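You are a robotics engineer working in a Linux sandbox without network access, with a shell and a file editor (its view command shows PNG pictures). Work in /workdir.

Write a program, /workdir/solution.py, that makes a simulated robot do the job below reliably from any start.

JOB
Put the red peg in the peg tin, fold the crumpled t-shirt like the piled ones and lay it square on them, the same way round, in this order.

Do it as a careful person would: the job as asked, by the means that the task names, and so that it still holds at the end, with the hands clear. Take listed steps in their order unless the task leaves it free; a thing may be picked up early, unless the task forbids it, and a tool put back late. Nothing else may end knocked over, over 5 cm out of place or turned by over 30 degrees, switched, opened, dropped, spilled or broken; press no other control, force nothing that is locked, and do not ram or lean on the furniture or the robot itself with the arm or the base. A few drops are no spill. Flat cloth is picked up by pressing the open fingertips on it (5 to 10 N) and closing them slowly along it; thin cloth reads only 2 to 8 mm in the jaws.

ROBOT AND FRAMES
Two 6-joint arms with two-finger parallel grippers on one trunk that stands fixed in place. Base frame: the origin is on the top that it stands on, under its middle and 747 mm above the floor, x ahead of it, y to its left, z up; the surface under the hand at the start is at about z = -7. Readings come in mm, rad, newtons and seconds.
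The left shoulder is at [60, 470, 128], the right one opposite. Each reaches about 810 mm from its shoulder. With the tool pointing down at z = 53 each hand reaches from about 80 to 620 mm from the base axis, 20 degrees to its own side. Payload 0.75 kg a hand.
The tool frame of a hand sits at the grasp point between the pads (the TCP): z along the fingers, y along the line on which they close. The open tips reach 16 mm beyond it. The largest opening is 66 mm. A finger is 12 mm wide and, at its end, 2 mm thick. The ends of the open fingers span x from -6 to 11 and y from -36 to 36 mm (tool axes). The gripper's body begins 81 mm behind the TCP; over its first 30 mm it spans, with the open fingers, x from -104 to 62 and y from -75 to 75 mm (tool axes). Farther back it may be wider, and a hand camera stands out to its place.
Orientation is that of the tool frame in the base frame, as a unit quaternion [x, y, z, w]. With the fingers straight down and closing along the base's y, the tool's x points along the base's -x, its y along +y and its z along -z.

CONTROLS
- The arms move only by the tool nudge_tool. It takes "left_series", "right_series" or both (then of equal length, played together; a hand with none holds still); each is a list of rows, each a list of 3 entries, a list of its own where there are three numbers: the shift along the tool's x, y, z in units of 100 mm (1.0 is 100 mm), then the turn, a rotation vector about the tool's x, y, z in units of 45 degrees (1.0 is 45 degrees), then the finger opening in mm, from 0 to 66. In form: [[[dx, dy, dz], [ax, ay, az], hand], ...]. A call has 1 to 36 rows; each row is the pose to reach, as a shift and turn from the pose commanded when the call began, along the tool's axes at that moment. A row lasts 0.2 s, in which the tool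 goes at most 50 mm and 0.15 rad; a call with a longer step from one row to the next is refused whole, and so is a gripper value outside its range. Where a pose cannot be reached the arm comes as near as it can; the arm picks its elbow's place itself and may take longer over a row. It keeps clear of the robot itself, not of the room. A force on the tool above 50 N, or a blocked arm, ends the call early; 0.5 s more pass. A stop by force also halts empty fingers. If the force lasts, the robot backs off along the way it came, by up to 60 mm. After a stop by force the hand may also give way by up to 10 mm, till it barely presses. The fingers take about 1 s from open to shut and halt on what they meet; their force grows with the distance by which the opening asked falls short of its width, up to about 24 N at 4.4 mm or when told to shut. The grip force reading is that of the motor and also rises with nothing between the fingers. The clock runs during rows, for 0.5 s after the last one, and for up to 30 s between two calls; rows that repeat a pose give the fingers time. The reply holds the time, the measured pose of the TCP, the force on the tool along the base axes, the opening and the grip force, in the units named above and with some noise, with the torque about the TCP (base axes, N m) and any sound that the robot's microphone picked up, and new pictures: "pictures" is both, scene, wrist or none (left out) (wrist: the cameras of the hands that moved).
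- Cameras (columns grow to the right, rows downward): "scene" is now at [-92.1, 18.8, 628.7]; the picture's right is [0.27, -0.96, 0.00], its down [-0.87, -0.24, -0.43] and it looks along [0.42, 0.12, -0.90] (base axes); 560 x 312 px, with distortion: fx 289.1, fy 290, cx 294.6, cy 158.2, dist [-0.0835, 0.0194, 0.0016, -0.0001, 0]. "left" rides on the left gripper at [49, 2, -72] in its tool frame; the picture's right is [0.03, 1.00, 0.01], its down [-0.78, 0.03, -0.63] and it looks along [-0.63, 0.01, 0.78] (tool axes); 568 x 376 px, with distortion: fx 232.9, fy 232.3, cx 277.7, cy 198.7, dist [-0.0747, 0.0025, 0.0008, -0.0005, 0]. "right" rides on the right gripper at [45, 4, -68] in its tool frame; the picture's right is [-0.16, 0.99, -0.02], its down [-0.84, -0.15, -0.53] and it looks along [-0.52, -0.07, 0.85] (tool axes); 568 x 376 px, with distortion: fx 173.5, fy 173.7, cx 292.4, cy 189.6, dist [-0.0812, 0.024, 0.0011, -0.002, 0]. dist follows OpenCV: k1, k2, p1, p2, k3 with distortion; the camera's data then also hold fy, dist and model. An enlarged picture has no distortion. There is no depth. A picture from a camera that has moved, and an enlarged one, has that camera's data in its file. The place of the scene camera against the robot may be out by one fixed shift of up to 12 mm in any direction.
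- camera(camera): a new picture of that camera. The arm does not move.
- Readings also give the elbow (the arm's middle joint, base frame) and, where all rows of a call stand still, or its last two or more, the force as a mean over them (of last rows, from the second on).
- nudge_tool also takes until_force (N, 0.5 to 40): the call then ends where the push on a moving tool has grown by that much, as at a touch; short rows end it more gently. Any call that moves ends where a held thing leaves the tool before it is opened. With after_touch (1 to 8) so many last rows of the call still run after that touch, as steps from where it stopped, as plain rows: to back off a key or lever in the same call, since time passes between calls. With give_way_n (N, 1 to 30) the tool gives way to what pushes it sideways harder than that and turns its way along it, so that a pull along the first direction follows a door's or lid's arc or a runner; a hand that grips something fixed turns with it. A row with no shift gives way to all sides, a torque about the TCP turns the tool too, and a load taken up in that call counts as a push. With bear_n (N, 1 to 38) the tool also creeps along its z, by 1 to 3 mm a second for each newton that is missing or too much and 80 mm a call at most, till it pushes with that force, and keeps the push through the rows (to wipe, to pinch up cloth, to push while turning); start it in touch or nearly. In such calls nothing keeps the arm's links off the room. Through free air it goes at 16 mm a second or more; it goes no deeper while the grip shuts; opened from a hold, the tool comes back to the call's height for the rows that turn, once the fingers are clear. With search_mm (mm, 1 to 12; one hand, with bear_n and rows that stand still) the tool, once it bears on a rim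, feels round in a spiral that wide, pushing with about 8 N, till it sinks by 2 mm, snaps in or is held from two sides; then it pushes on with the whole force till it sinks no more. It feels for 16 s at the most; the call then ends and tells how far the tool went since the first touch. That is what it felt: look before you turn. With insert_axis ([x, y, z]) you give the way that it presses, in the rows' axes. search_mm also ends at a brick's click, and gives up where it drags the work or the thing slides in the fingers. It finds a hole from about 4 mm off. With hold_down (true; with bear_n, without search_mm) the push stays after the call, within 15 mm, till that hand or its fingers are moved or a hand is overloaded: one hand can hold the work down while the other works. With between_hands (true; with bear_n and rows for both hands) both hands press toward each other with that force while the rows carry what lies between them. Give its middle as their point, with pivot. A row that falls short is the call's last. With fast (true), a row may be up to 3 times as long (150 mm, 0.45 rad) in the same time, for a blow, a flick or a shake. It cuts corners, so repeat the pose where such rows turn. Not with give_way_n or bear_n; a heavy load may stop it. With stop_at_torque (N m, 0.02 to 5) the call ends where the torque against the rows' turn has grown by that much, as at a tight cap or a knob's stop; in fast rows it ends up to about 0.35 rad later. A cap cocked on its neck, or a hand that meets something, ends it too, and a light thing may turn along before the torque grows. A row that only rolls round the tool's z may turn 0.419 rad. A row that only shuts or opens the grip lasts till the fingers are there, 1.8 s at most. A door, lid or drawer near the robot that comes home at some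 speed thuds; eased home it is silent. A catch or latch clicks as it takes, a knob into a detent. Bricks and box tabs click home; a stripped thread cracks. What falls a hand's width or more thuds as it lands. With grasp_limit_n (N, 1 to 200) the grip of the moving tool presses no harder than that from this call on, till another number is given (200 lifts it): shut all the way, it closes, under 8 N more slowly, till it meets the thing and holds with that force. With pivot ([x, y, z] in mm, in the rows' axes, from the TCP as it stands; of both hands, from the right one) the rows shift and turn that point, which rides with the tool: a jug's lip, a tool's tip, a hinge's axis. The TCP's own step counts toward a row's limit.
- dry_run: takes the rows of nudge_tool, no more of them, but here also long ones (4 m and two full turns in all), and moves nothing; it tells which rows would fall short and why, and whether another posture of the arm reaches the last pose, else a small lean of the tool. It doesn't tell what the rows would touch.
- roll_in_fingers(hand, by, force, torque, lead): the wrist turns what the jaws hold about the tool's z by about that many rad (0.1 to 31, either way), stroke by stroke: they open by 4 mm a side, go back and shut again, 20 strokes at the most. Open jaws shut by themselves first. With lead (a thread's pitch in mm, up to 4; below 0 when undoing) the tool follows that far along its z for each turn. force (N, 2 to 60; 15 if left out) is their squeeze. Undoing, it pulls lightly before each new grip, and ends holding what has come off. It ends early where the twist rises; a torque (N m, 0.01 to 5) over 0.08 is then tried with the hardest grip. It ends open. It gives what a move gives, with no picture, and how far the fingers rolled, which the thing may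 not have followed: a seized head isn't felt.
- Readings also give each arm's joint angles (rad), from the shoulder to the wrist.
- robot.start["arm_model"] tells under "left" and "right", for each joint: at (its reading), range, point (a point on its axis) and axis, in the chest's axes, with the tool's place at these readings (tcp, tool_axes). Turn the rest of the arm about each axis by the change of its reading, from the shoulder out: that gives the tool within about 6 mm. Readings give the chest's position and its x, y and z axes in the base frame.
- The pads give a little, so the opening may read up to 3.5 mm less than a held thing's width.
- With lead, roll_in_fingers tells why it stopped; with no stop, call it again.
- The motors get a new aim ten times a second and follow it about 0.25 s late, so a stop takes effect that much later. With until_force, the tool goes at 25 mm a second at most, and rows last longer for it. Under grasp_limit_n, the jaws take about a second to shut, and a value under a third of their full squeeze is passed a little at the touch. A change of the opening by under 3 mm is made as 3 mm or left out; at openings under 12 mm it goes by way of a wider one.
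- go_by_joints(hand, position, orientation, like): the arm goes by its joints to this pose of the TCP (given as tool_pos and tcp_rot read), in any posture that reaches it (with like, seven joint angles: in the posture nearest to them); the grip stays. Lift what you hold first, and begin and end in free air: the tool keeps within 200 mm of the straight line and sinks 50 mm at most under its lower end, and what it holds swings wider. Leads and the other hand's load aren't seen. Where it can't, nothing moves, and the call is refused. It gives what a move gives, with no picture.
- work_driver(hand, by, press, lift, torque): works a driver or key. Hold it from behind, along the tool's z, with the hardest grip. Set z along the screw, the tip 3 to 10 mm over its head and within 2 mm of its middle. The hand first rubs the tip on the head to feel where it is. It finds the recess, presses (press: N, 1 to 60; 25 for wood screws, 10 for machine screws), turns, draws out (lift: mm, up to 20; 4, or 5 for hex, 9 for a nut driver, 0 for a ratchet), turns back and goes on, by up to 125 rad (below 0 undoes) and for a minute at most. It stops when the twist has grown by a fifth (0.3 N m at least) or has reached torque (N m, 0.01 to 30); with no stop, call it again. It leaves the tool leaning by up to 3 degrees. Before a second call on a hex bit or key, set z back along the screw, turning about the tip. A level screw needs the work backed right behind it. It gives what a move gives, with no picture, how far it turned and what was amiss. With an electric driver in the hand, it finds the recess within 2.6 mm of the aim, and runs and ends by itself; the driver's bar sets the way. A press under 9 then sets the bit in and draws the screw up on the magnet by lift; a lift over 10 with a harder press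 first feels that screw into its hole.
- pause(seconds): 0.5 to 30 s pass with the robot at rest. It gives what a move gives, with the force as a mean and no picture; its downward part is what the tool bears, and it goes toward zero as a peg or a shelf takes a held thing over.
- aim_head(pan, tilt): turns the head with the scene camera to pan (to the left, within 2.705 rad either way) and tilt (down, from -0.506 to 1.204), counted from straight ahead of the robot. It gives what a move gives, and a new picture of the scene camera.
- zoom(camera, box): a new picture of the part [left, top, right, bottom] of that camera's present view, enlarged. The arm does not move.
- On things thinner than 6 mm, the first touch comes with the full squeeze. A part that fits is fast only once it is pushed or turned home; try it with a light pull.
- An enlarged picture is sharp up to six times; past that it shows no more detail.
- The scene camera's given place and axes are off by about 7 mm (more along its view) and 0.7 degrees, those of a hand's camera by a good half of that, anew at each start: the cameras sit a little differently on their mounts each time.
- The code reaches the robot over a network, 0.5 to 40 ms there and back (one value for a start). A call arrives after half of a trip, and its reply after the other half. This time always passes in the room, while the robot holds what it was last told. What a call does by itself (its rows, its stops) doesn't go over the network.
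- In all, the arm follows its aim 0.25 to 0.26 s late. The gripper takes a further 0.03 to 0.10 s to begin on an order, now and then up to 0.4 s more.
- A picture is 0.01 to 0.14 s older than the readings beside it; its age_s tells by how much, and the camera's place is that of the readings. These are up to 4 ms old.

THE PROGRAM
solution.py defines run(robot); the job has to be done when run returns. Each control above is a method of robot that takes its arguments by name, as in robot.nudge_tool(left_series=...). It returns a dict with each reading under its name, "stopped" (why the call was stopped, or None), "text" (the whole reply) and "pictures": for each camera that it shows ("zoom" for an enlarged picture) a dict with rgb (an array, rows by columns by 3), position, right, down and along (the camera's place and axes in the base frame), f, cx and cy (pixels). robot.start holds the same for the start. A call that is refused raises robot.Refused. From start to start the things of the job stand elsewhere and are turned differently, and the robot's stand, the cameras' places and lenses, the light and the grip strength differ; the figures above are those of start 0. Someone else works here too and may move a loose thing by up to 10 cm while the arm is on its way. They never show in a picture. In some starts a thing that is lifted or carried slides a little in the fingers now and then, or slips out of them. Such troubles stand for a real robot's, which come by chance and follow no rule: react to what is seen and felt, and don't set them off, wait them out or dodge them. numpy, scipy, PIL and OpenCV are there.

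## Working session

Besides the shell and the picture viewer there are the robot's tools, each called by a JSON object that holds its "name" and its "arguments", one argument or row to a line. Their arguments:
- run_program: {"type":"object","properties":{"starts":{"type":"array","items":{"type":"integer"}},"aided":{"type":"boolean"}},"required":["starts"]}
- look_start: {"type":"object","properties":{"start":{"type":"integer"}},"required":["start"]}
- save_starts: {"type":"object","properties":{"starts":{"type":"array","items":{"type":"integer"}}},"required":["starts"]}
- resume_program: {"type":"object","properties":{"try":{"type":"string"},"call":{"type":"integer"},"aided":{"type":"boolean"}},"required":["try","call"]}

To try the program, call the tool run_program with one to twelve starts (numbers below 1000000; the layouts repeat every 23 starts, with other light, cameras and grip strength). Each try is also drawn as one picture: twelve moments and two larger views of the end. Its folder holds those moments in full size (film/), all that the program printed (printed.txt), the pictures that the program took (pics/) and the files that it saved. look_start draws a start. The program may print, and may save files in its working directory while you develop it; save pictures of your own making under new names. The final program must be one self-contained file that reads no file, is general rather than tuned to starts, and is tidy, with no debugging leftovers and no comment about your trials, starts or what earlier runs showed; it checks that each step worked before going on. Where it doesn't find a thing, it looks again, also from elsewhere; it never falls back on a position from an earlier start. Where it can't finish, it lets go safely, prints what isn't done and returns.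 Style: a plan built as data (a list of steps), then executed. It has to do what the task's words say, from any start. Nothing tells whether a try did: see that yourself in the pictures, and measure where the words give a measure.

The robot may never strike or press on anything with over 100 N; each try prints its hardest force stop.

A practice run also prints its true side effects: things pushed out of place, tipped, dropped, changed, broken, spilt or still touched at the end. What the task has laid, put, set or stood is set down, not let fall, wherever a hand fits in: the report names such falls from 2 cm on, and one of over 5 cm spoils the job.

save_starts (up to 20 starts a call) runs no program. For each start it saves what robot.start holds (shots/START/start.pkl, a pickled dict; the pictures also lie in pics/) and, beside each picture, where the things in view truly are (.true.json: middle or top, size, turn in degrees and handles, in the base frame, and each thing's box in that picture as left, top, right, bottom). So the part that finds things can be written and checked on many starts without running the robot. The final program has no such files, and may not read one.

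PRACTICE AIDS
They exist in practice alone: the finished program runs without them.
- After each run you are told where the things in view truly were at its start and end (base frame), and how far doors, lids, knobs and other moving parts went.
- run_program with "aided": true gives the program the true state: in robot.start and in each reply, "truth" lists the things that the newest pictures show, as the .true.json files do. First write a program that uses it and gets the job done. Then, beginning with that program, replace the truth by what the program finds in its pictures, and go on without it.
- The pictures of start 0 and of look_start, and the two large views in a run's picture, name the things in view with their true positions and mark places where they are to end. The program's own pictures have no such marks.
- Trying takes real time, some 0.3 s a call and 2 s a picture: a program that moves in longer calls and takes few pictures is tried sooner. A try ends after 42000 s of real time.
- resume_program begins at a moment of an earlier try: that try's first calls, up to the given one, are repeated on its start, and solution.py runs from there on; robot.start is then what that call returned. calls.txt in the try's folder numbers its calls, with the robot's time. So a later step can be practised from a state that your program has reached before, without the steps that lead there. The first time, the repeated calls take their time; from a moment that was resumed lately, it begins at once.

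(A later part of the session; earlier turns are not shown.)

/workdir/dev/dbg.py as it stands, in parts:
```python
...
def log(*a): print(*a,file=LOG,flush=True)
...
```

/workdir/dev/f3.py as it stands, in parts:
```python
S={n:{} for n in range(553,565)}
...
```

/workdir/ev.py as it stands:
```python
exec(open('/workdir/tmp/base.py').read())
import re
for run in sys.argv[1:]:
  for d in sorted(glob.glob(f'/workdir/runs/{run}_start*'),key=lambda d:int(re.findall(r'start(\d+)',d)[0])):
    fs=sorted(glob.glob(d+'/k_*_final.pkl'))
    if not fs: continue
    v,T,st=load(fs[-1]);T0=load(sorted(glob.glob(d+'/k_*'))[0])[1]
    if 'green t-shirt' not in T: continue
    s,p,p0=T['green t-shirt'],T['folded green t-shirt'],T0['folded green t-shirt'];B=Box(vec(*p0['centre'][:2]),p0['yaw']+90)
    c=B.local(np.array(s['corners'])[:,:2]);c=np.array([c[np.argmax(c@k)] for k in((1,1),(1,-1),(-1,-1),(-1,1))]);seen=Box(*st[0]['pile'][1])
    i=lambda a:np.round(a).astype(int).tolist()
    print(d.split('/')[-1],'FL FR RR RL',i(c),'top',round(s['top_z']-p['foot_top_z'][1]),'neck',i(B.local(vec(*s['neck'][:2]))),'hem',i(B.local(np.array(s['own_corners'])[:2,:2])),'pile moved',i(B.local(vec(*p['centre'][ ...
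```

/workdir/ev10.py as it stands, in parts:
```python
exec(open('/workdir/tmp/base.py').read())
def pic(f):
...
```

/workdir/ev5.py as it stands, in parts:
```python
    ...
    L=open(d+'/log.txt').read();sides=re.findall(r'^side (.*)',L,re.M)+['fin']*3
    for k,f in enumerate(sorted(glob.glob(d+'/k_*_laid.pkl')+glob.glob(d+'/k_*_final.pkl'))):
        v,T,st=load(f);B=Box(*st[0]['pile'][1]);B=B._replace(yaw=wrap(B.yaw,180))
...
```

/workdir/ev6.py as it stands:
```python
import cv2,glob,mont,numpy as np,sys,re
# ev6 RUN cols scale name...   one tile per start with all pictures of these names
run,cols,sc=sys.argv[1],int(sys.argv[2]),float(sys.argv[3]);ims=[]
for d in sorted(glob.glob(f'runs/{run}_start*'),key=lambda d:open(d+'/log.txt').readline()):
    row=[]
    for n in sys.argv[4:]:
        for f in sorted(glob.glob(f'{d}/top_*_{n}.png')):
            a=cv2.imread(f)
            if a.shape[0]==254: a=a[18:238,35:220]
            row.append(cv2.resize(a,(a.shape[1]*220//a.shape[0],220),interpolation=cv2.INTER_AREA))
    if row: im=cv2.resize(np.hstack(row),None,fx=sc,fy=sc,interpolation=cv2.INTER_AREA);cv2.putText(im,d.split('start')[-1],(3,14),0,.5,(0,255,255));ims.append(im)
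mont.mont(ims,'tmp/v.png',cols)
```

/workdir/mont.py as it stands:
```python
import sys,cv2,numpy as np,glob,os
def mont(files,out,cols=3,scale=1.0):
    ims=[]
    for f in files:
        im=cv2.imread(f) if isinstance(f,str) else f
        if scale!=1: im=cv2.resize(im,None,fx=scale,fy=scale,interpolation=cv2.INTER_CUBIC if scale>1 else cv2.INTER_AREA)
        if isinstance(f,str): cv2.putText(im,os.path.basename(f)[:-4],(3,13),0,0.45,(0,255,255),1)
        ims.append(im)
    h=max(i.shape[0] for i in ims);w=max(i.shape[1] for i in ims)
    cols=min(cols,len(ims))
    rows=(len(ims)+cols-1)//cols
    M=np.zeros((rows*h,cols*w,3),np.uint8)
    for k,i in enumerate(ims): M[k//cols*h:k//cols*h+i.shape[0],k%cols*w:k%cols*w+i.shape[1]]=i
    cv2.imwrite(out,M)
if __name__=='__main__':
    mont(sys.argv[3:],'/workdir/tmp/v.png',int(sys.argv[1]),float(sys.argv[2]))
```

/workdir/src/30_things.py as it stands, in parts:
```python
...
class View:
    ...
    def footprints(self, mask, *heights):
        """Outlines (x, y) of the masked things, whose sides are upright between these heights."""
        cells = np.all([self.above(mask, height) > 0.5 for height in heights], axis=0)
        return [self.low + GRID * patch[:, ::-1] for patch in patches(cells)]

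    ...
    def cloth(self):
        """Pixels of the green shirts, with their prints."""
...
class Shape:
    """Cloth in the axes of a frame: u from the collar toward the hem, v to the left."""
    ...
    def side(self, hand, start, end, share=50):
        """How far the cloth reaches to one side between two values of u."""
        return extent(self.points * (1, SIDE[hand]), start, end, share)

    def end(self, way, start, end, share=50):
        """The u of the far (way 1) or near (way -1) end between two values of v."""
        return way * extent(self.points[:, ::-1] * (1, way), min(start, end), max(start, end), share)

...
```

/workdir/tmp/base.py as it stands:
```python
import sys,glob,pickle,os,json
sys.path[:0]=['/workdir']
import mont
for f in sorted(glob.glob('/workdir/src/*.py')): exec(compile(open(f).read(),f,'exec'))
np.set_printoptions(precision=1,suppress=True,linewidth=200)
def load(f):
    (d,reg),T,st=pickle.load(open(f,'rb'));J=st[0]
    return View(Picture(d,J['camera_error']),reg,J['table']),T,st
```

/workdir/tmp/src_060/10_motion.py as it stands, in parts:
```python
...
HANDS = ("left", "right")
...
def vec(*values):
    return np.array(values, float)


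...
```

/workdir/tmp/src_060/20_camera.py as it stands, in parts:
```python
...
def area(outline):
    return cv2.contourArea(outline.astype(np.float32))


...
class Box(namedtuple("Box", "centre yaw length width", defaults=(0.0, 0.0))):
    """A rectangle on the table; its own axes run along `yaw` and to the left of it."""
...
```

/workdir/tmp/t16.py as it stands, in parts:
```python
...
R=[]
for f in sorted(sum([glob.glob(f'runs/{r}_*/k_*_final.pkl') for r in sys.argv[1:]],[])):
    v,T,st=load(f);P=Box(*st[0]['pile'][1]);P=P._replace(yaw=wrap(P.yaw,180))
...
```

{"name": "run_program", "arguments": {
  "starts": [553,554,555,556,557,558,559,560,561,562,563,564],
  "aided": true
}}

```text
start 553: the program ran to its end; ended at 339 s after 191 calls; force stops 0; side effects: none; picture: runs/061_start553/film.png
truly, at the start (base frame, mm): red peg middle [273.0, 62.0, 6.0], turned -23.0 degrees; peg tin top [337.0, -160.0, 1.0], turned -117.0 degrees; green t-shirt middle [82.0, 176.0, 23.0], its own corners (two of the hem, then the upper outer ends) [[96.0, 164.0, -1.0], [85.0, 230.0, -1.0], [77.0, 271.0, 3.0], [118.0, 84.0, -1.0]], the middle of its top edge [122.0, 284.0, -1.0], 24% lying open; peg tin middle [337.0, -160.0, 14.0], turned -117.0 degrees; blue peg middle [366.0, -145.0, 9.0], turned -117.0 degrees; washing basket middle [464.0, 498.0, 31.0], turned 42.0 degrees; folded green t-shirt middle [8.0, -235.0, 29.0], turned -95.0 degrees; folded green t-shirt middle [18.0, -234.0, 8.0], turned -98.0 degrees
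truly, at the end (base frame, mm): red peg middle [329.0, -162.0, 9.0], turned -120.0 degrees; peg tin top [335.0, -160.0, 1.0], turned -118.0 degrees; green t-shirt middle [1.0, -236.0, 50.0], its own corners (two of the hem, then the upper outer ends) [[79.0, -165.0, 50.0], [100.0, -291.0, 41.0], [69.0, -228.0, 40.0], [-1.0, -248.0, 48.0]], the middle of its top edge [104.0, -226.0, 44.0], 31% lying open; washing basket middle [464.0, 498.0, 31.0], turned 42.0 degrees; peg tin middle [335.0, -160.0, 14.0], turned -118.0 degrees; blue peg middle [365.0, -145.0, 9.0], turned -116.0 degrees; folded green t-shirt middle [8.0, -235.0, 29.0], turned -95.0 degrees; folded green t-shirt middle [18.0, -234.0, 8.0], turned -98.0 degrees
check_packet: the shirt's right edge is 20 mm off the pile's

start 554: the program ran to its end; ended at 303 s after 169 calls; force stops 0; side effects: none; picture: runs/061_start554/film.png
truly, at the start (base frame, mm): red peg middle [186.0, 58.0, 6.0], turned -177.0 degrees; peg tin top [360.0, -199.0, 2.0], turned -96.0 degrees; green t-shirt middle [171.0, 227.0, 24.0], its own corners (two of the hem, then the upper outer ends) [[190.0, 226.0, -1.0], [140.0, 270.0, -1.0], [108.0, 298.0, 3.0], [256.0, 177.0, -1.0]], the middle of its top edge [136.0, 336.0, -1.0], 24% lying open; blue peg middle [380.0, -175.0, 10.0], turned -96.0 degrees; peg tin middle [360.0, -199.0, 14.0], turned -96.0 degrees; folded green t-shirt middle [103.0, -227.0, 29.0], turned -89.0 degrees; folded green t-shirt middle [113.0, -227.0, 8.0], turned -92.0 degrees
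truly, at the end (base frame, mm): red peg middle [354.0, -212.0, 10.0], turned -98.0 degrees; peg tin top [361.0, -201.0, 2.0], turned -99.0 degrees; green t-shirt middle [94.0, -224.0, 53.0], its own corners (two of the hem, then the upper outer ends) [[197.0, -177.0, 50.0], [170.0, -216.0, 41.0], [109.0, -178.0, 40.0], [111.0, -258.0, 51.0]], the middle of its top edge [208.0, -227.0, 43.0], 28% lying open; washing basket middle [375.0, 636.0, 34.0], turned 4.0 degrees; peg tin middle [361.0, -201.0, 14.0], turned -99.0 degrees; folded green t-shirt middle [103.0, -227.0, 29.0], turned -89.0 degrees; blue peg middle [384.0, -178.0, 10.0], turned -97.0 degrees; folded green t-shirt middle [113.0, -227.0, 8.0], turned -92.0 degrees

start 555: the program ran to its end; ended at 334 s after 199 calls; force stops 0; side effects: none; picture: runs/061_start555/film.png
truly, at the start (base frame, mm): red peg middle [388.0, 44.0, 0.0], turned -123.0 degrees; peg tin top [232.0, -255.0, -4.0], turned -103.0 degrees; green t-shirt middle [171.0, 202.0, 18.0], its own corners (two of the hem, then the upper outer ends) [[189.0, 197.0, -7.0], [150.0, 251.0, -7.0], [125.0, 285.0, -3.0], [244.0, 135.0, -7.0]], the middle of its top edge [160.0, 316.0, -6.0], 24% lying open; blue peg middle [255.0, -235.0, 5.0], turned -103.0 degrees; peg tin middle [232.0, -255.0, 11.0], turned -103.0 degrees; folded green t-shirt middle [20.0, -204.0, 23.0], turned -93.0 degrees; folded green t-shirt middle [31.0, -200.0, 2.0], turned -96.0 degrees; washing basket middle [457.0, 578.0, 25.0], turned -13.0 degrees
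truly, at the end (base frame, mm): red peg middle [228.0, -268.0, 5.0], turned -103.0 degrees; peg tin top [235.0, -256.0, -4.0], turned -108.0 degrees; green t-shirt middle [17.0, -199.0, 46.0], its own corners (two of the hem, then the upper outer ends) [[122.0, -165.0, 44.0], [100.0, -199.0, 38.0], [67.0, -156.0, 35.0], [12.0, -235.0, 50.0]], the middle of its top edge [119.0, -209.0, 50.0], 27% lying open; peg tin middle [235.0, -256.0, 11.0], turned -108.0 degrees; blue peg middle [265.0, -237.0, 5.0], turned -109.0 degrees; washing basket middle [457.0, 578.0, 25.0], turned -13.0 degrees; folded green t-shirt middle [21.0, -204.0, 23.0], turned -94.0 degrees; folded green t-shirt middle [31.0, -200.0, 2.0], turned -96.0 degrees
open_hem: the shirt has not opened

start 556: the program ran to its end; ended at 351 s after 193 calls; force stops 0; side effects: none; picture: runs/061_start556/film.png
truly, at the start (base frame, mm): red peg middle [286.0, 109.0, 3.0], turned 86.0 degrees; peg tin top [311.0, -158.0, -1.0], turned -94.0 degrees; green t-shirt middle [151.0, 206.0, 20.0], its own corners (two of the hem, then the upper outer ends) [[170.0, 207.0, -4.0], [116.0, 246.0, -4.0], [82.0, 271.0, 0.0], [240.0, 164.0, -4.0]], the middle of its top edge [105.0, 311.0, -4.0], 24% lying open; blue peg middle [332.0, -136.0, 8.0], turned -94.0 degrees; peg tin middle [311.0, -158.0, 13.0], turned -94.0 degrees; folded green t-shirt middle [35.0, -241.0, 26.0], turned -91.0 degrees; washing basket middle [414.0, 529.0, 30.0], turned 35.0 degrees; folded green t-shirt middle [45.0, -239.0, 5.0], turned -93.0 degrees
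truly, at the end (base frame, mm): red peg middle [312.0, -171.0, 8.0], turned 85.0 degrees; peg tin top [311.0, -158.0, -1.0], turned -94.0 degrees; green t-shirt middle [25.0, -232.0, 48.0], its own corners (two of the hem, then the upper outer ends) [[82.0, -222.0, 42.0], [112.0, -270.0, 38.0], [34.0, -195.0, 37.0], [70.0, -240.0, 40.0]], the middle of its top edge [141.0, -256.0, 38.0], 31% lying open; washing basket middle [414.0, 529.0, 30.0], turned 35.0 degrees; peg tin middle [311.0, -158.0, 13.0], turned -94.0 degrees; blue peg middle [335.0, -136.0, 8.0], turned -94.0 degrees; folded green t-shirt middle [35.0, -241.0, 26.0], turned -91.0 degrees; folded green t-shirt middle [45.0, -239.0, 5.0], turned -93.0 degrees
check_packet: the shirt's left edge is 19 mm off the pile's

start 557: the program ran to its end; ended at 315 s after 175 calls; force stops 0; side effects: none; picture: runs/061_start557/film.png
truly, at the start (base frame, mm): red peg middle [129.0, -20.0, 0.0], turned 166.0 degrees; peg tin top [283.0, -207.0, -4.0], turned -105.0 degrees; green t-shirt middle [121.0, 207.0, 18.0], its own corners (two of the hem, then the upper outer ends) [[136.0, 195.0, -7.0], [122.0, 260.0, -7.0], [113.0, 301.0, -3.0], [160.0, 116.0, -7.0]], the middle of its top edge [158.0, 316.0, -6.0], 24% lying open; blue peg middle [307.0, -189.0, 4.0], turned -105.0 degrees; peg tin middle [283.0, -207.0, 9.0], turned -105.0 degrees; folded green t-shirt middle [39.0, -248.0, 23.0], turned -84.0 degrees; folded green t-shirt middle [50.0, -242.0, 2.0], turned -86.0 degrees; washing basket middle [364.0, 581.0, 27.0], turned -55.0 degrees
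truly, at the end (base frame, mm): red peg middle [273.0, -224.0, 4.0], turned -105.0 degrees; peg tin top [283.0, -207.0, -4.0], turned -105.0 degrees; green t-shirt middle [42.0, -252.0, 46.0], its own corners (two of the hem, then the upper outer ends) [[130.0, -217.0, 35.0], [147.0, -260.0, 35.0], [88.0, -213.0, 35.0], [46.0, -278.0, 48.0]], the middle of its top edge [148.0, -234.0, 46.0], 27% lying open; washing basket middle [364.0, 581.0, 27.0], turned -55.0 degrees; peg tin middle [283.0, -207.0, 9.0], turned -105.0 degrees; blue peg middle [309.0, -190.0, 4.0], turned -101.0 degrees; folded green t-shirt middle [39.0, -248.0, 23.0], turned -84.0 degrees; folded green t-shirt middle [50.0, -242.0, 2.0], turned -86.0 degrees

start 558: the program ran to its end; ended at 305 s after 178 calls; force stops 0; side effects: none; picture: runs/061_start558/film.png
truly, at the start (base frame, mm): red peg middle [101.0, 33.0, 4.0], turned -149.0 degrees; peg tin top [231.0, -192.0, 1.0], turned -62.0 degrees; green t-shirt middle [137.0, 202.0, 22.0], its own corners (two of the hem, then the upper outer ends) [[155.0, 204.0, -2.0], [99.0, 240.0, -2.0], [63.0, 262.0, 2.0], [229.0, 167.0, -2.0]], the middle of its top edge [84.0, 304.0, -2.0], 24% lying open; blue peg middle [235.0, -159.0, 9.0], turned -62.0 degrees; peg tin middle [231.0, -192.0, 15.0], turned -62.0 degrees; folded green t-shirt middle [-1.0, -191.0, 28.0], turned -85.0 degrees; folded green t-shirt middle [10.0, -185.0, 7.0], turned -87.0 degrees; washing basket middle [375.0, 583.0, 32.0], turned 6.0 degrees
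truly, at the end (base frame, mm): red peg middle [247.0, -221.0, 9.0], turned -62.0 degrees; peg tin top [231.0, -192.0, 1.0], turned -62.0 degrees; green t-shirt middle [1.0, -189.0, 49.0], its own corners (two of the hem, then the upper outer ends) [[99.0, -158.0, 41.0], [106.0, -220.0, 40.0], [27.0, -144.0, 39.0], [22.0, -219.0, 44.0]], the middle of its top edge [94.0, -188.0, 45.0], 28% lying open; washing basket middle [375.0, 583.0, 32.0], turned 6.0 degrees; peg tin middle [231.0, -192.0, 15.0], turned -62.0 degrees; blue peg middle [235.0, -159.0, 9.0], turned -62.0 degrees; folded green t-shirt middle [-1.0, -191.0, 28.0], turned -85.0 degrees; folded green t-shirt middle [10.0, -185.0, 7.0], turned -87.0 degrees

start 559: the program ran to its end; ended at 303 s after 175 calls; force stops 0; side effects: none; picture: runs/061_start559/film.png
truly, at the start (base frame, mm): red peg middle [196.0, 18.0, 5.0], turned -34.0 degrees; peg tin top [268.0, -249.0, 1.0], turned -118.0 degrees; green t-shirt middle [102.0, 216.0, 23.0], its own corners (two of the hem, then the upper outer ends) [[120.0, 216.0, -1.0], [69.0, 259.0, -1.0], [37.0, 286.0, 3.0], [188.0, 169.0, -2.0]], the middle of its top edge [63.0, 325.0, -1.0], 24% lying open; blue peg middle [297.0, -235.0, 9.0], turned -118.0 degrees; peg tin middle [268.0, -249.0, 14.0], turned -118.0 degrees; washing basket middle [483.0, 600.0, 35.0], turned -4.0 degrees; folded green t-shirt middle [19.0, -199.0, 29.0], turned -93.0 degrees; folded green t-shirt middle [29.0, -195.0, 8.0], turned -96.0 degrees
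truly, at the end (base frame, mm): red peg middle [256.0, -257.0, 9.0], turned 65.0 degrees; peg tin top [268.0, -249.0, 1.0], turned -118.0 degrees; green t-shirt middle [18.0, -200.0, 51.0], its own corners (two of the hem, then the upper outer ends) [[112.0, -199.0, 42.0], [96.0, -242.0, 41.0], [43.0, -159.0, 41.0], [47.0, -227.0, 51.0]], the middle of its top edge [129.0, -207.0, 43.0], 28% lying open; peg tin middle [268.0, -249.0, 14.0], turned -118.0 degrees; blue peg middle [299.0, -236.0, 9.0], turned -115.0 degrees; washing basket middle [483.0, 600.0, 35.0], turned -4.0 degrees; folded green t-shirt middle [19.0, -198.0, 29.0], turned -93.0 degrees; folded green t-shirt middle [30.0, -195.0, 8.0], turned -96.0 degrees

start 560: the program ran to its end; ended at 296 s after 177 calls; force stops 0; side effects: none; picture: runs/061_start560/film.png
truly, at the start (base frame, mm): red peg middle [147.0, -29.0, 1.0], turned -46.0 degrees; peg tin top [306.0, -216.0, -3.0], turned -92.0 degrees; green t-shirt middle [196.0, 206.0, 19.0], its own corners (two of the hem, then the upper outer ends) [[213.0, 198.0, -5.0], [183.0, 258.0, -5.0], [164.0, 295.0, -1.0], [257.0, 128.0, -6.0]], the middle of its top edge [203.0, 321.0, -5.0], 24% lying open; blue peg middle [326.0, -192.0, 5.0], turned -92.0 degrees; peg tin middle [306.0, -216.0, 10.0], turned -92.0 degrees; folded green t-shirt middle [67.0, -242.0, 25.0], turned -87.0 degrees; folded green t-shirt middle [80.0, -236.0, 3.0], turned -90.0 degrees
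truly, at the end (base frame, mm): red peg middle [299.0, -226.0, 5.0], turned 89.0 degrees; peg tin top [306.0, -216.0, -3.0], turned -92.0 degrees; green t-shirt middle [65.0, -239.0, 46.0], its own corners (two of the hem, then the upper outer ends) [[153.0, -174.0, 37.0], [156.0, -247.0, 36.0], [97.0, -201.0, 36.0], [94.0, -258.0, 43.0]], the middle of its top edge [172.0, -235.0, 45.0], 30% lying open; peg tin middle [306.0, -216.0, 10.0], turned -92.0 degrees; washing basket middle [438.0, 610.0, 31.0], turned 1.0 degrees; blue peg middle [327.0, -192.0, 5.0], turned -89.0 degrees; folded green t-shirt middle [67.0, -242.0, 25.0], turned -87.0 degrees; folded green t-shirt middle [80.0, -236.0, 3.0], turned -90.0 degrees

start 561: the program ran to its end; ended at 297 s after 170 calls; force stops 0; side effects: none; picture: runs/061_start561/film.png
truly, at the start (base frame, mm): red peg middle [252.0, 42.0, 6.0], turned -20.0 degrees; peg tin top [318.0, -134.0, 3.0], turned -61.0 degrees; green t-shirt middle [198.0, 171.0, 24.0], its own corners (two of the hem, then the upper outer ends) [[216.0, 169.0, 0.0], [170.0, 217.0, 0.0], [141.0, 247.0, 4.0], [279.0, 114.0, -1.0]], the middle of its top edge [171.0, 283.0, 0.0], 24% lying open; blue peg middle [322.0, -102.0, 10.0], turned -61.0 degrees; peg tin middle [318.0, -134.0, 16.0], turned -61.0 degrees; folded green t-shirt middle [57.0, -188.0, 30.0], turned -90.0 degrees; folded green t-shirt middle [67.0, -184.0, 9.0], turned -92.0 degrees; washing basket middle [497.0, 622.0, 32.0], turned 2.0 degrees
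truly, at the end (base frame, mm): red peg middle [321.0, -149.0, 10.0], turned 120.0 degrees; peg tin top [322.0, -133.0, 3.0], turned -59.0 degrees; green t-shirt middle [44.0, -186.0, 52.0], its own corners (two of the hem, then the upper outer ends) [[142.0, -143.0, 49.0], [124.0, -194.0, 42.0], [78.0, -146.0, 41.0], [46.0, -211.0, 54.0]], the middle of its top edge [153.0, -187.0, 45.0], 27% lying open; washing basket middle [497.0, 622.0, 32.0], turned 2.0 degrees; peg tin middle [322.0, -133.0, 16.0], turned -59.0 degrees; folded green t-shirt middle [57.0, -188.0, 30.0], turned -90.0 degrees; folded green t-shirt middle [67.0, -184.0, 9.0], turned -92.0 degrees; blue peg middle [331.0, -95.0, 10.0], turned -62.0 degrees

start 562: the program ran to its end; ended at 298 s after 169 calls; force stops 0; side effects: none; picture: runs/061_start562/film.png
truly, at the start (base frame, mm): red peg middle [281.0, -25.0, 6.0], turned 29.0 degrees; peg tin top [361.0, -244.0, 3.0], turned -70.0 degrees; green t-shirt middle [112.0, 202.0, 24.0], its own corners (two of the hem, then the upper outer ends) [[126.0, 190.0, 0.0], [116.0, 256.0, 0.0], [109.0, 297.0, 4.0], [147.0, 110.0, -1.0]], the middle of its top edge [154.0, 310.0, 0.0], 23% lying open; blue peg middle [371.0, -212.0, 10.0], turned -70.0 degrees; peg tin middle [361.0, -244.0, 16.0], turned -70.0 degrees; folded green t-shirt middle [51.0, -199.0, 30.0], turned -93.0 degrees; folded green t-shirt middle [61.0, -197.0, 9.0], turned -95.0 degrees
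truly, at the end (base frame, mm): red peg middle [363.0, -266.0, 10.0], turned -71.0 degrees; peg tin top [359.0, -246.0, 3.0], turned -70.0 degrees; green t-shirt middle [50.0, -199.0, 52.0], its own corners (two of the hem, then the upper outer ends) [[127.0, -197.0, 44.0], [141.0, -237.0, 46.0], [112.0, -168.0, 41.0], [77.0, -236.0, 56.0]], the middle of its top edge [157.0, -203.0, 43.0], 28% lying open; washing basket middle [460.0, 520.0, 33.0], turned -22.0 degrees; peg tin middle [359.0, -246.0, 16.0], turned -70.0 degrees; blue peg middle [371.0, -213.0, 10.0], turned -64.0 degrees; folded green t-shirt middle [51.0, -199.0, 30.0], turned -93.0 degrees; folded green t-shirt middle [61.0, -197.0, 9.0], turned -95.0 degrees

start 563: the program ran to its end; ended at 362 s after 206 calls; force stops 0; side effects: none; picture: runs/061_start563/film.png
truly, at the start (base frame, mm): red peg middle [401.0, 53.0, 4.0], turned -153.0 degrees; peg tin top [301.0, -204.0, 1.0], turned -103.0 degrees; green t-shirt middle [113.0, 150.0, 22.0], its own corners (two of the hem, then the upper outer ends) [[131.0, 145.0, -2.0], [90.0, 198.0, -2.0], [64.0, 231.0, 2.0], [188.0, 85.0, -3.0]], the middle of its top edge [97.0, 264.0, -2.0], 24% lying open; blue peg middle [325.0, -184.0, 8.0], turned -103.0 degrees; peg tin middle [301.0, -204.0, 14.0], turned -103.0 degrees; washing basket middle [470.0, 549.0, 30.0], turned 23.0 degrees; folded green t-shirt middle [54.0, -195.0, 28.0], turned -96.0 degrees; folded green t-shirt middle [64.0, -195.0, 7.0], turned -98.0 degrees
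truly, at the end (base frame, mm): red peg middle [298.0, -222.0, 8.0], turned -101.0 degrees; peg tin top [302.0, -201.0, 1.0], turned -103.0 degrees; green t-shirt middle [44.0, -183.0, 51.0], its own corners (two of the hem, then the upper outer ends) [[145.0, -141.0, 40.0], [130.0, -203.0, 39.0], [93.0, -149.0, 41.0], [56.0, -205.0, 49.0]], the middle of its top edge [156.0, -185.0, 44.0], 28% lying open; washing basket middle [470.0, 549.0, 30.0], turned 23.0 degrees; peg tin middle [302.0, -201.0, 14.0], turned -103.0 degrees; blue peg middle [329.0, -182.0, 8.0], turned -99.0 degrees; folded green t-shirt middle [54.0, -195.0, 28.0], turned -96.0 degrees; folded green t-shirt middle [64.0, -195.0, 7.0], turned -98.0 degrees

start 564: the program ran to its end; ended at 315 s after 182 calls; force stops 0; side effects: none; picture: runs/061_start564/film.png
truly, at the start (base frame, mm): red peg middle [110.0, 3.0, 6.0], turned 65.0 degrees; peg tin top [325.0, -128.0, 3.0], turned -77.0 degrees; green t-shirt middle [135.0, 174.0, 24.0], its own corners (two of the hem, then the upper outer ends) [[151.0, 166.0, 0.0], [125.0, 227.0, 0.0], [108.0, 266.0, 4.0], [191.0, 93.0, 0.0]], the middle of its top edge [149.0, 289.0, 0.0], 24% lying open; blue peg middle [339.0, -97.0, 10.0], turned -77.0 degrees; peg tin middle [325.0, -128.0, 15.0], turned -77.0 degrees; folded green t-shirt middle [32.0, -235.0, 30.0], turned -97.0 degrees; folded green t-shirt middle [42.0, -234.0, 9.0], turned -100.0 degrees; washing basket middle [495.0, 568.0, 34.0], turned 11.0 degrees
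truly, at the end (base frame, mm): red peg middle [316.0, -144.0, 10.0], turned 107.0 degrees; peg tin top [321.0, -130.0, 3.0], turned -74.0 degrees; green t-shirt middle [9.0, -241.0, 52.0], its own corners (two of the hem, then the upper outer ends) [[104.0, -215.0, 42.0], [70.0, -243.0, 44.0], [36.0, -200.0, 43.0], [15.0, -271.0, 53.0]], the middle of its top edge [130.0, -250.0, 46.0], 30% lying open; washing basket middle [495.0, 568.0, 34.0], turned 11.0 degrees; peg tin middle [321.0, -130.0, 15.0], turned -74.0 degrees; folded green t-shirt middle [32.0, -235.0, 30.0], turned -97.0 degrees; folded green t-shirt middle [42.0, -234.0, 9.0], turned -100.0 degrees; blue peg middle [334.0, -98.0, 10.0], turned -73.0 degrees
check_packet: the shirt's right edge is 26 mm off the pile's
```

```bash
cd /workdir; cat > ev12.sh <<'E'
for d in runs/$1_start*; do echo "--- ${d##*start} $(grep -A200 '== locate_pile' $d/log.txt | grep bite | tr '\n' ' ' | tr -d "' ") $(grep '^   length' $d/log.txt | tr '\n' ' ')"; grep '^   drape\|^   overhang\|TROU' $d/log.txt | tr -d "'." | tr -s ' ' | cut -c1-160; done; python3 ev.py $1 | sed "s/ {.*//;s/FL FR RR RL //;s/.*_start//"
E
sh ev12.sh 061; python3 ev6.py 061 4 1.6 final
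```

```text
--- 553 bite3{left:4.9,right:7.2}bite2{left:8.3}    length 214 53 
 drape [ 75 -63 10] over [10 7 -1] [77, 59]
 drape [ 89 -55 9] over [ 1 -20 2] [76, 43]
 drape [100 -87 11] over [ 16 -19 3] [76, 38]
 overhang {front: -2, rear: 6, right: 20, left: 16} [-16 2]
TROUBLE check_packet the shirts right edge is 20 mm off the piles
--- 554 bite3{left:6.2,right:4.8}    length 227 50 
 drape [ 75 -63 10] over [-2 -1 1] [45, 42]
 overhang {front: 0, rear: 1, right: 3, left: 5} [-10 -9]
--- 555 bite3{left:6.3,right:7.2}    length 221 49 
TROUBLE open_hem the shirt has not opened
 drape [ 75 -63 10] over [ -6 -10 -7] [60, 66]
 overhang {front: -1, rear: -3, right: -4, left: 4} [-11 -8]
--- 556 bite3{left:4.1,right:3.7}bite2{left:6.1}    length 224 47 
 drape [ 75 -63 10] over [ 5 13 6] [51, 34]
 drape [ 83 -37 17] over [6 5 1] [51, 31]
 overhang {front: 2, rear: 0, right: 8, left: 19} [-10 -7]
TROUBLE check_packet the shirts left edge is 19 mm off the piles
--- 557 bite3{left:6.8,right:6.2}    length 219 52 
 drape [ 75 -63 10] over [ 8 -4 8] [62, 52]
 overhang {front: 4, rear: -5, right: 13, left: 10} [-6 -9]
--- 558 bite3{left:6.1,right:7.0}    length 216 53 
 drape [ 75 -63 10] over [ 2 -11 5] [52, 61]
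 drape [ 86 -84 15] over [ 4 -5 5] [49, 43]
 overhang {front: 0, rear: -6, right: 6, left: 3} [-12 2]
--- 559 bite3{left:6.6,right:4.7}    length 225 51 
 drape [ 75 -63 10] over [ 2 -4 15] [51, 43]
 drape [ 90 -64 26] over [7 6 7] [47, 39]
 overhang {front: 4, rear: -4, right: 6, left: 4} [-3 -5]
--- 560 bite3{left:5.1,right:7.0}bite2{left:6.6}    length 224 51 
 drape [ 75 -63 10] over [5 6 3] [66, 47]
 overhang {front: 0, rear: -1, right: 10, left: 14} [-10 -4]
--- 561 bite3{left:6.2,right:6.0}    length 220 51 
 drape [ 75 -63 10] over [-1 -4 -4] [50, 43]
 overhang {front: -7, rear: -2, right: -2, left: 0} [-18 -10]
--- 562 bite3{left:6.1,right:6.8}    length 226 50 
 drape [ 75 -63 10] over [ 6 -4 7] [49, 49]
 overhang {front: 1, rear: -1, right: 8, left: 5} [-4 -2]
--- 563 bite3{left:4.6,right:4.3}bite2{left:7.0}    length 224 50 
 drape [ 75 -63 10] over [-10 -9 -0] [68, 38]
 overhang {front: -3, rear: -1, right: -4, left: 15} [-12 4]
--- 564 bite3{left:6.2,right:6.7}    length 226 54 
 drape [ 75 -63 10] over [ 17 -12 -5] [45, 61]
 drape [105 -95 4] over [ 9 -7 -1] [43, 58]
 drape [ 122 -115 3] over [ 8 -7 0] [43, 54]
 overhang {front: -3, rear: 9, right: 26, left: 7} [-16 -10]
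TROUBLE check_packet the shirts right edge is 26 mm off the piles
553 [[83, 105], [111, -88], [-91, -105], [-121, 74]] top 37 neck [95, 17] hem [[65, 76], [97, -48]] pile moved [0, 0] 0.0 seen [3, 3] 0
554 [[96, 95], [106, -88], [-94, -78], [-104, 90]] top 44 neck [105, -2] hem [[95, 48], [67, 10]] pile moved [0, 0] 0.0 seen [4, 1] 0
555 [[108, 85], [93, -90], [-110, -58], [-103, 90]] top 34 neck [99, 0] hem [[100, 44], [80, 9]] pile moved [1, 0] -1.0 seen [1, 0] 0
556 [[99, 93], [102, -82], [-101, -93], [-104, 101]] top 33 neck [106, -13] hem [[47, 20], [77, -28]] pile moved [0, 0] 0.0 seen [-1, -9] 0
557 [[106, 85], [106, -102], [-101, -70], [-98, 80]] top 35 neck [110, 3] hem [[94, 21], [106, -23]] pile moved [0, 0] 0.0 seen [2, 4] 0
558 [[109, 92], [114, -88], [-93, -78], [-95, 89]] top 35 neck [95, -5] hem [[102, 24], [104, -38]] pile moved [0, 0] 0.0 seen [2, 2] 0
559 [[99, 97], [100, -101], [-92, -75], [-103, 77]] top 44 neck [110, -2] hem [[93, 5], [79, -39]] pile moved [0, 1] 0.0 seen [2, 0] 0
560 [[95, 99], [107, -95], [-98, -88], [-112, 79]] top 33 neck [105, 1] hem [[89, 63], [89, -10]] pile moved [0, 0] 0.0 seen [3, 0] -1
561 [[95, 90], [97, -95], [-103, -80], [-109, 90]] top 39 neck [96, 1] hem [[85, 45], [67, -6]] pile moved [0, 0] 0.0 seen [2, 1] 0
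562 [[94, 98], [107, -92], [-95, -75], [-108, 84]] top 36 neck [106, 2] hem [[76, 6], [92, -33]] pile moved [0, 0] 0.0 seen [-1, 1] 0
563 [[77, 114], [101, -84], [-106, -78], [-113, 95]] top 42 neck [100, 21] hem [[85, 63], [76, 0]] pile moved [0, 0] 0.0 seen [0, -1] 0
564 [[79, 93], [97, -96], [-111, -107], [-124, 83]] top 43 neck [99, -3] hem [[69, 29], [39, -3]] pile moved [0, 0] 0.0 seen [1, 0] 0
```

View /workdir/tmp/v.png

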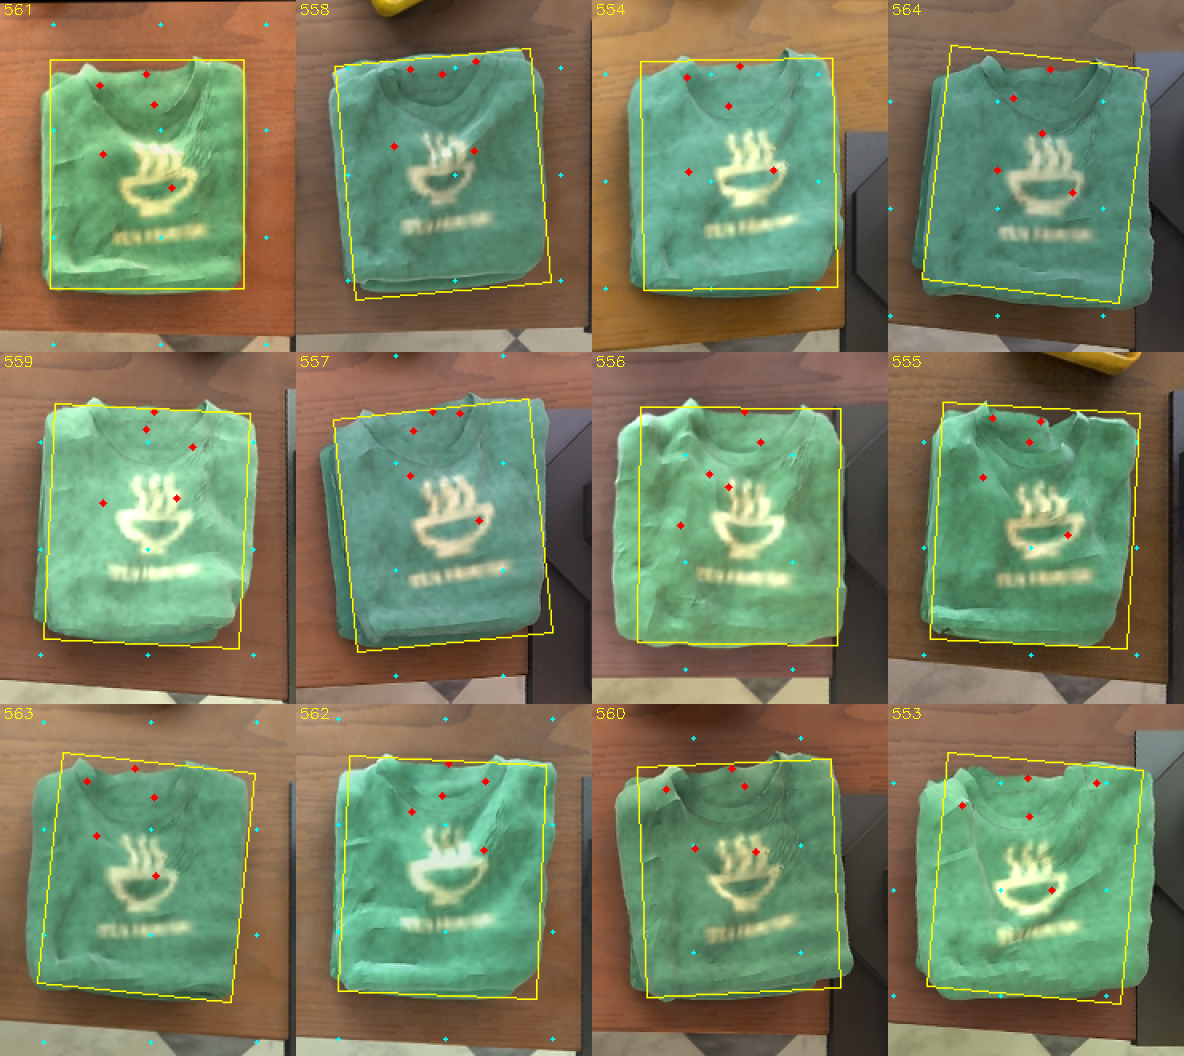

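```bash
cd /workdir && cat > tmp/t34.py <<'E'
exec(open('/workdir/tmp/base.py').read())
def shape(f):
    v,T,st=load(f);pile=Box(*st[0]['pile'][1]);o=[o for o in v.footprints(v.cloth(),63) if area(o)>1000];return Shape(o,pile)
def edge(p):
    us=np.arange(70,-60,-5);reach=np.array([p.side("right",u,u+5) for u in us])-94
    seen=np.cumprod((np.diff(reach,prepend=0)>-5)|(us>15))>0
    return np.polyval(np.polyfit(us[seen],reach[seen],1),(55,-35)),us[seen][-1]
R=[];S=[]
for d in sorted(glob.glob('runs/05[457]_start*')+glob.glob('runs/061_start*')):
    L=sorted(glob.glob(d+'/k_*_laid.pkl'));F=sorted(glob.glob(d+'/k_*_final.pkl'))
    if not L or not F or '533' in d: continue
    a,b=shape(L[-1]),shape(F[0]);e,u=edge(a);f,_=edge(b);old=vec(a.side('right',30,80),a.side('right',-55,-10))-94
    out=[b.end(1,-94,94,97)-b.end(1,-94,94,60),b.end(-1,-94,94,60)-b.end(-1,-94,94,97)]+[b.side(h,-114,114,97)-b.side(h,-114,114,60) for h in HANDS]
    R.append(np.r_[e-f,old-f]);S.append(out)
    if u>-45 or np.abs(e-f).max()>6 or max(out)>13: print(d[5:],u,e,f,old,vec(*out))
R=np.array(R);print(R.mean(0),R.std(0));print(np.percentile(S,[50,90,100],axis=0))
E
python3 tmp/t34.py
```

```text
054_start483 -35 [10.4 11.7] [11.4 12.6] [10.4  7.7] [7.8 5.9 1.3 3.3]
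054_start484 -15 [10.7 10.7] [11.3 11.8] [ 10.1 -33. ] [8.8 1.8 1.2 1.7]
054_start491 -55 [7.1 6.9] [7.5 8.7] [8.  6.8] [16.   2.5  1.6  5. ]
054_start492 -55 [ 0.8 -1.9] [ 1.3 -1. ] [ 2.  -1.7] [19.6  1.9  3.1  1.9]
055_start507 -35 [6.1 1.2] [ 5.5 -1.4] [ 5.1 -4.4] [7.4 1.9 0.7 2.4]
057_start537 -50 [-1.9  2.9] [-3.4  2.3] [-2.8  1.5] [13.9  1.4  1.2  1.9]
057_start538 -55 [-4.3 -4. ] [-2.7  4.9] [-1.4 -3.5] [7.1 2.1 0.8 7.2]
057_start539 -55 [-1.  -4.2] [4.  5.4] [ 0.1 -3.3] [5.1 1.9 2.5 2.2]
057_start540 -55 [-8.1 -1.7] [-1.8  2.9] [-8.1 -1.3] [8.5 2.  2.8 2.8]
061_start553 -20 [14. 17.] [14.3 19. ] [ 13.7 -17.7] [9.8 8.5 4.  2.1]
061_start564 -20 [ 5.1 16.4] [ 6.5 19.2] [ 5.5 -6.1] [ 9.8  3.5  0.8 10.2]
[-0.9 -1.5 -0.7 -4.2] [1.9 2.4 2.  9.4]
[[ 8.8  2.1  1.4  4. ]
 [10.9  6.6  3.8  9.4]
 [19.6  8.9  4.3 11.7]]
```

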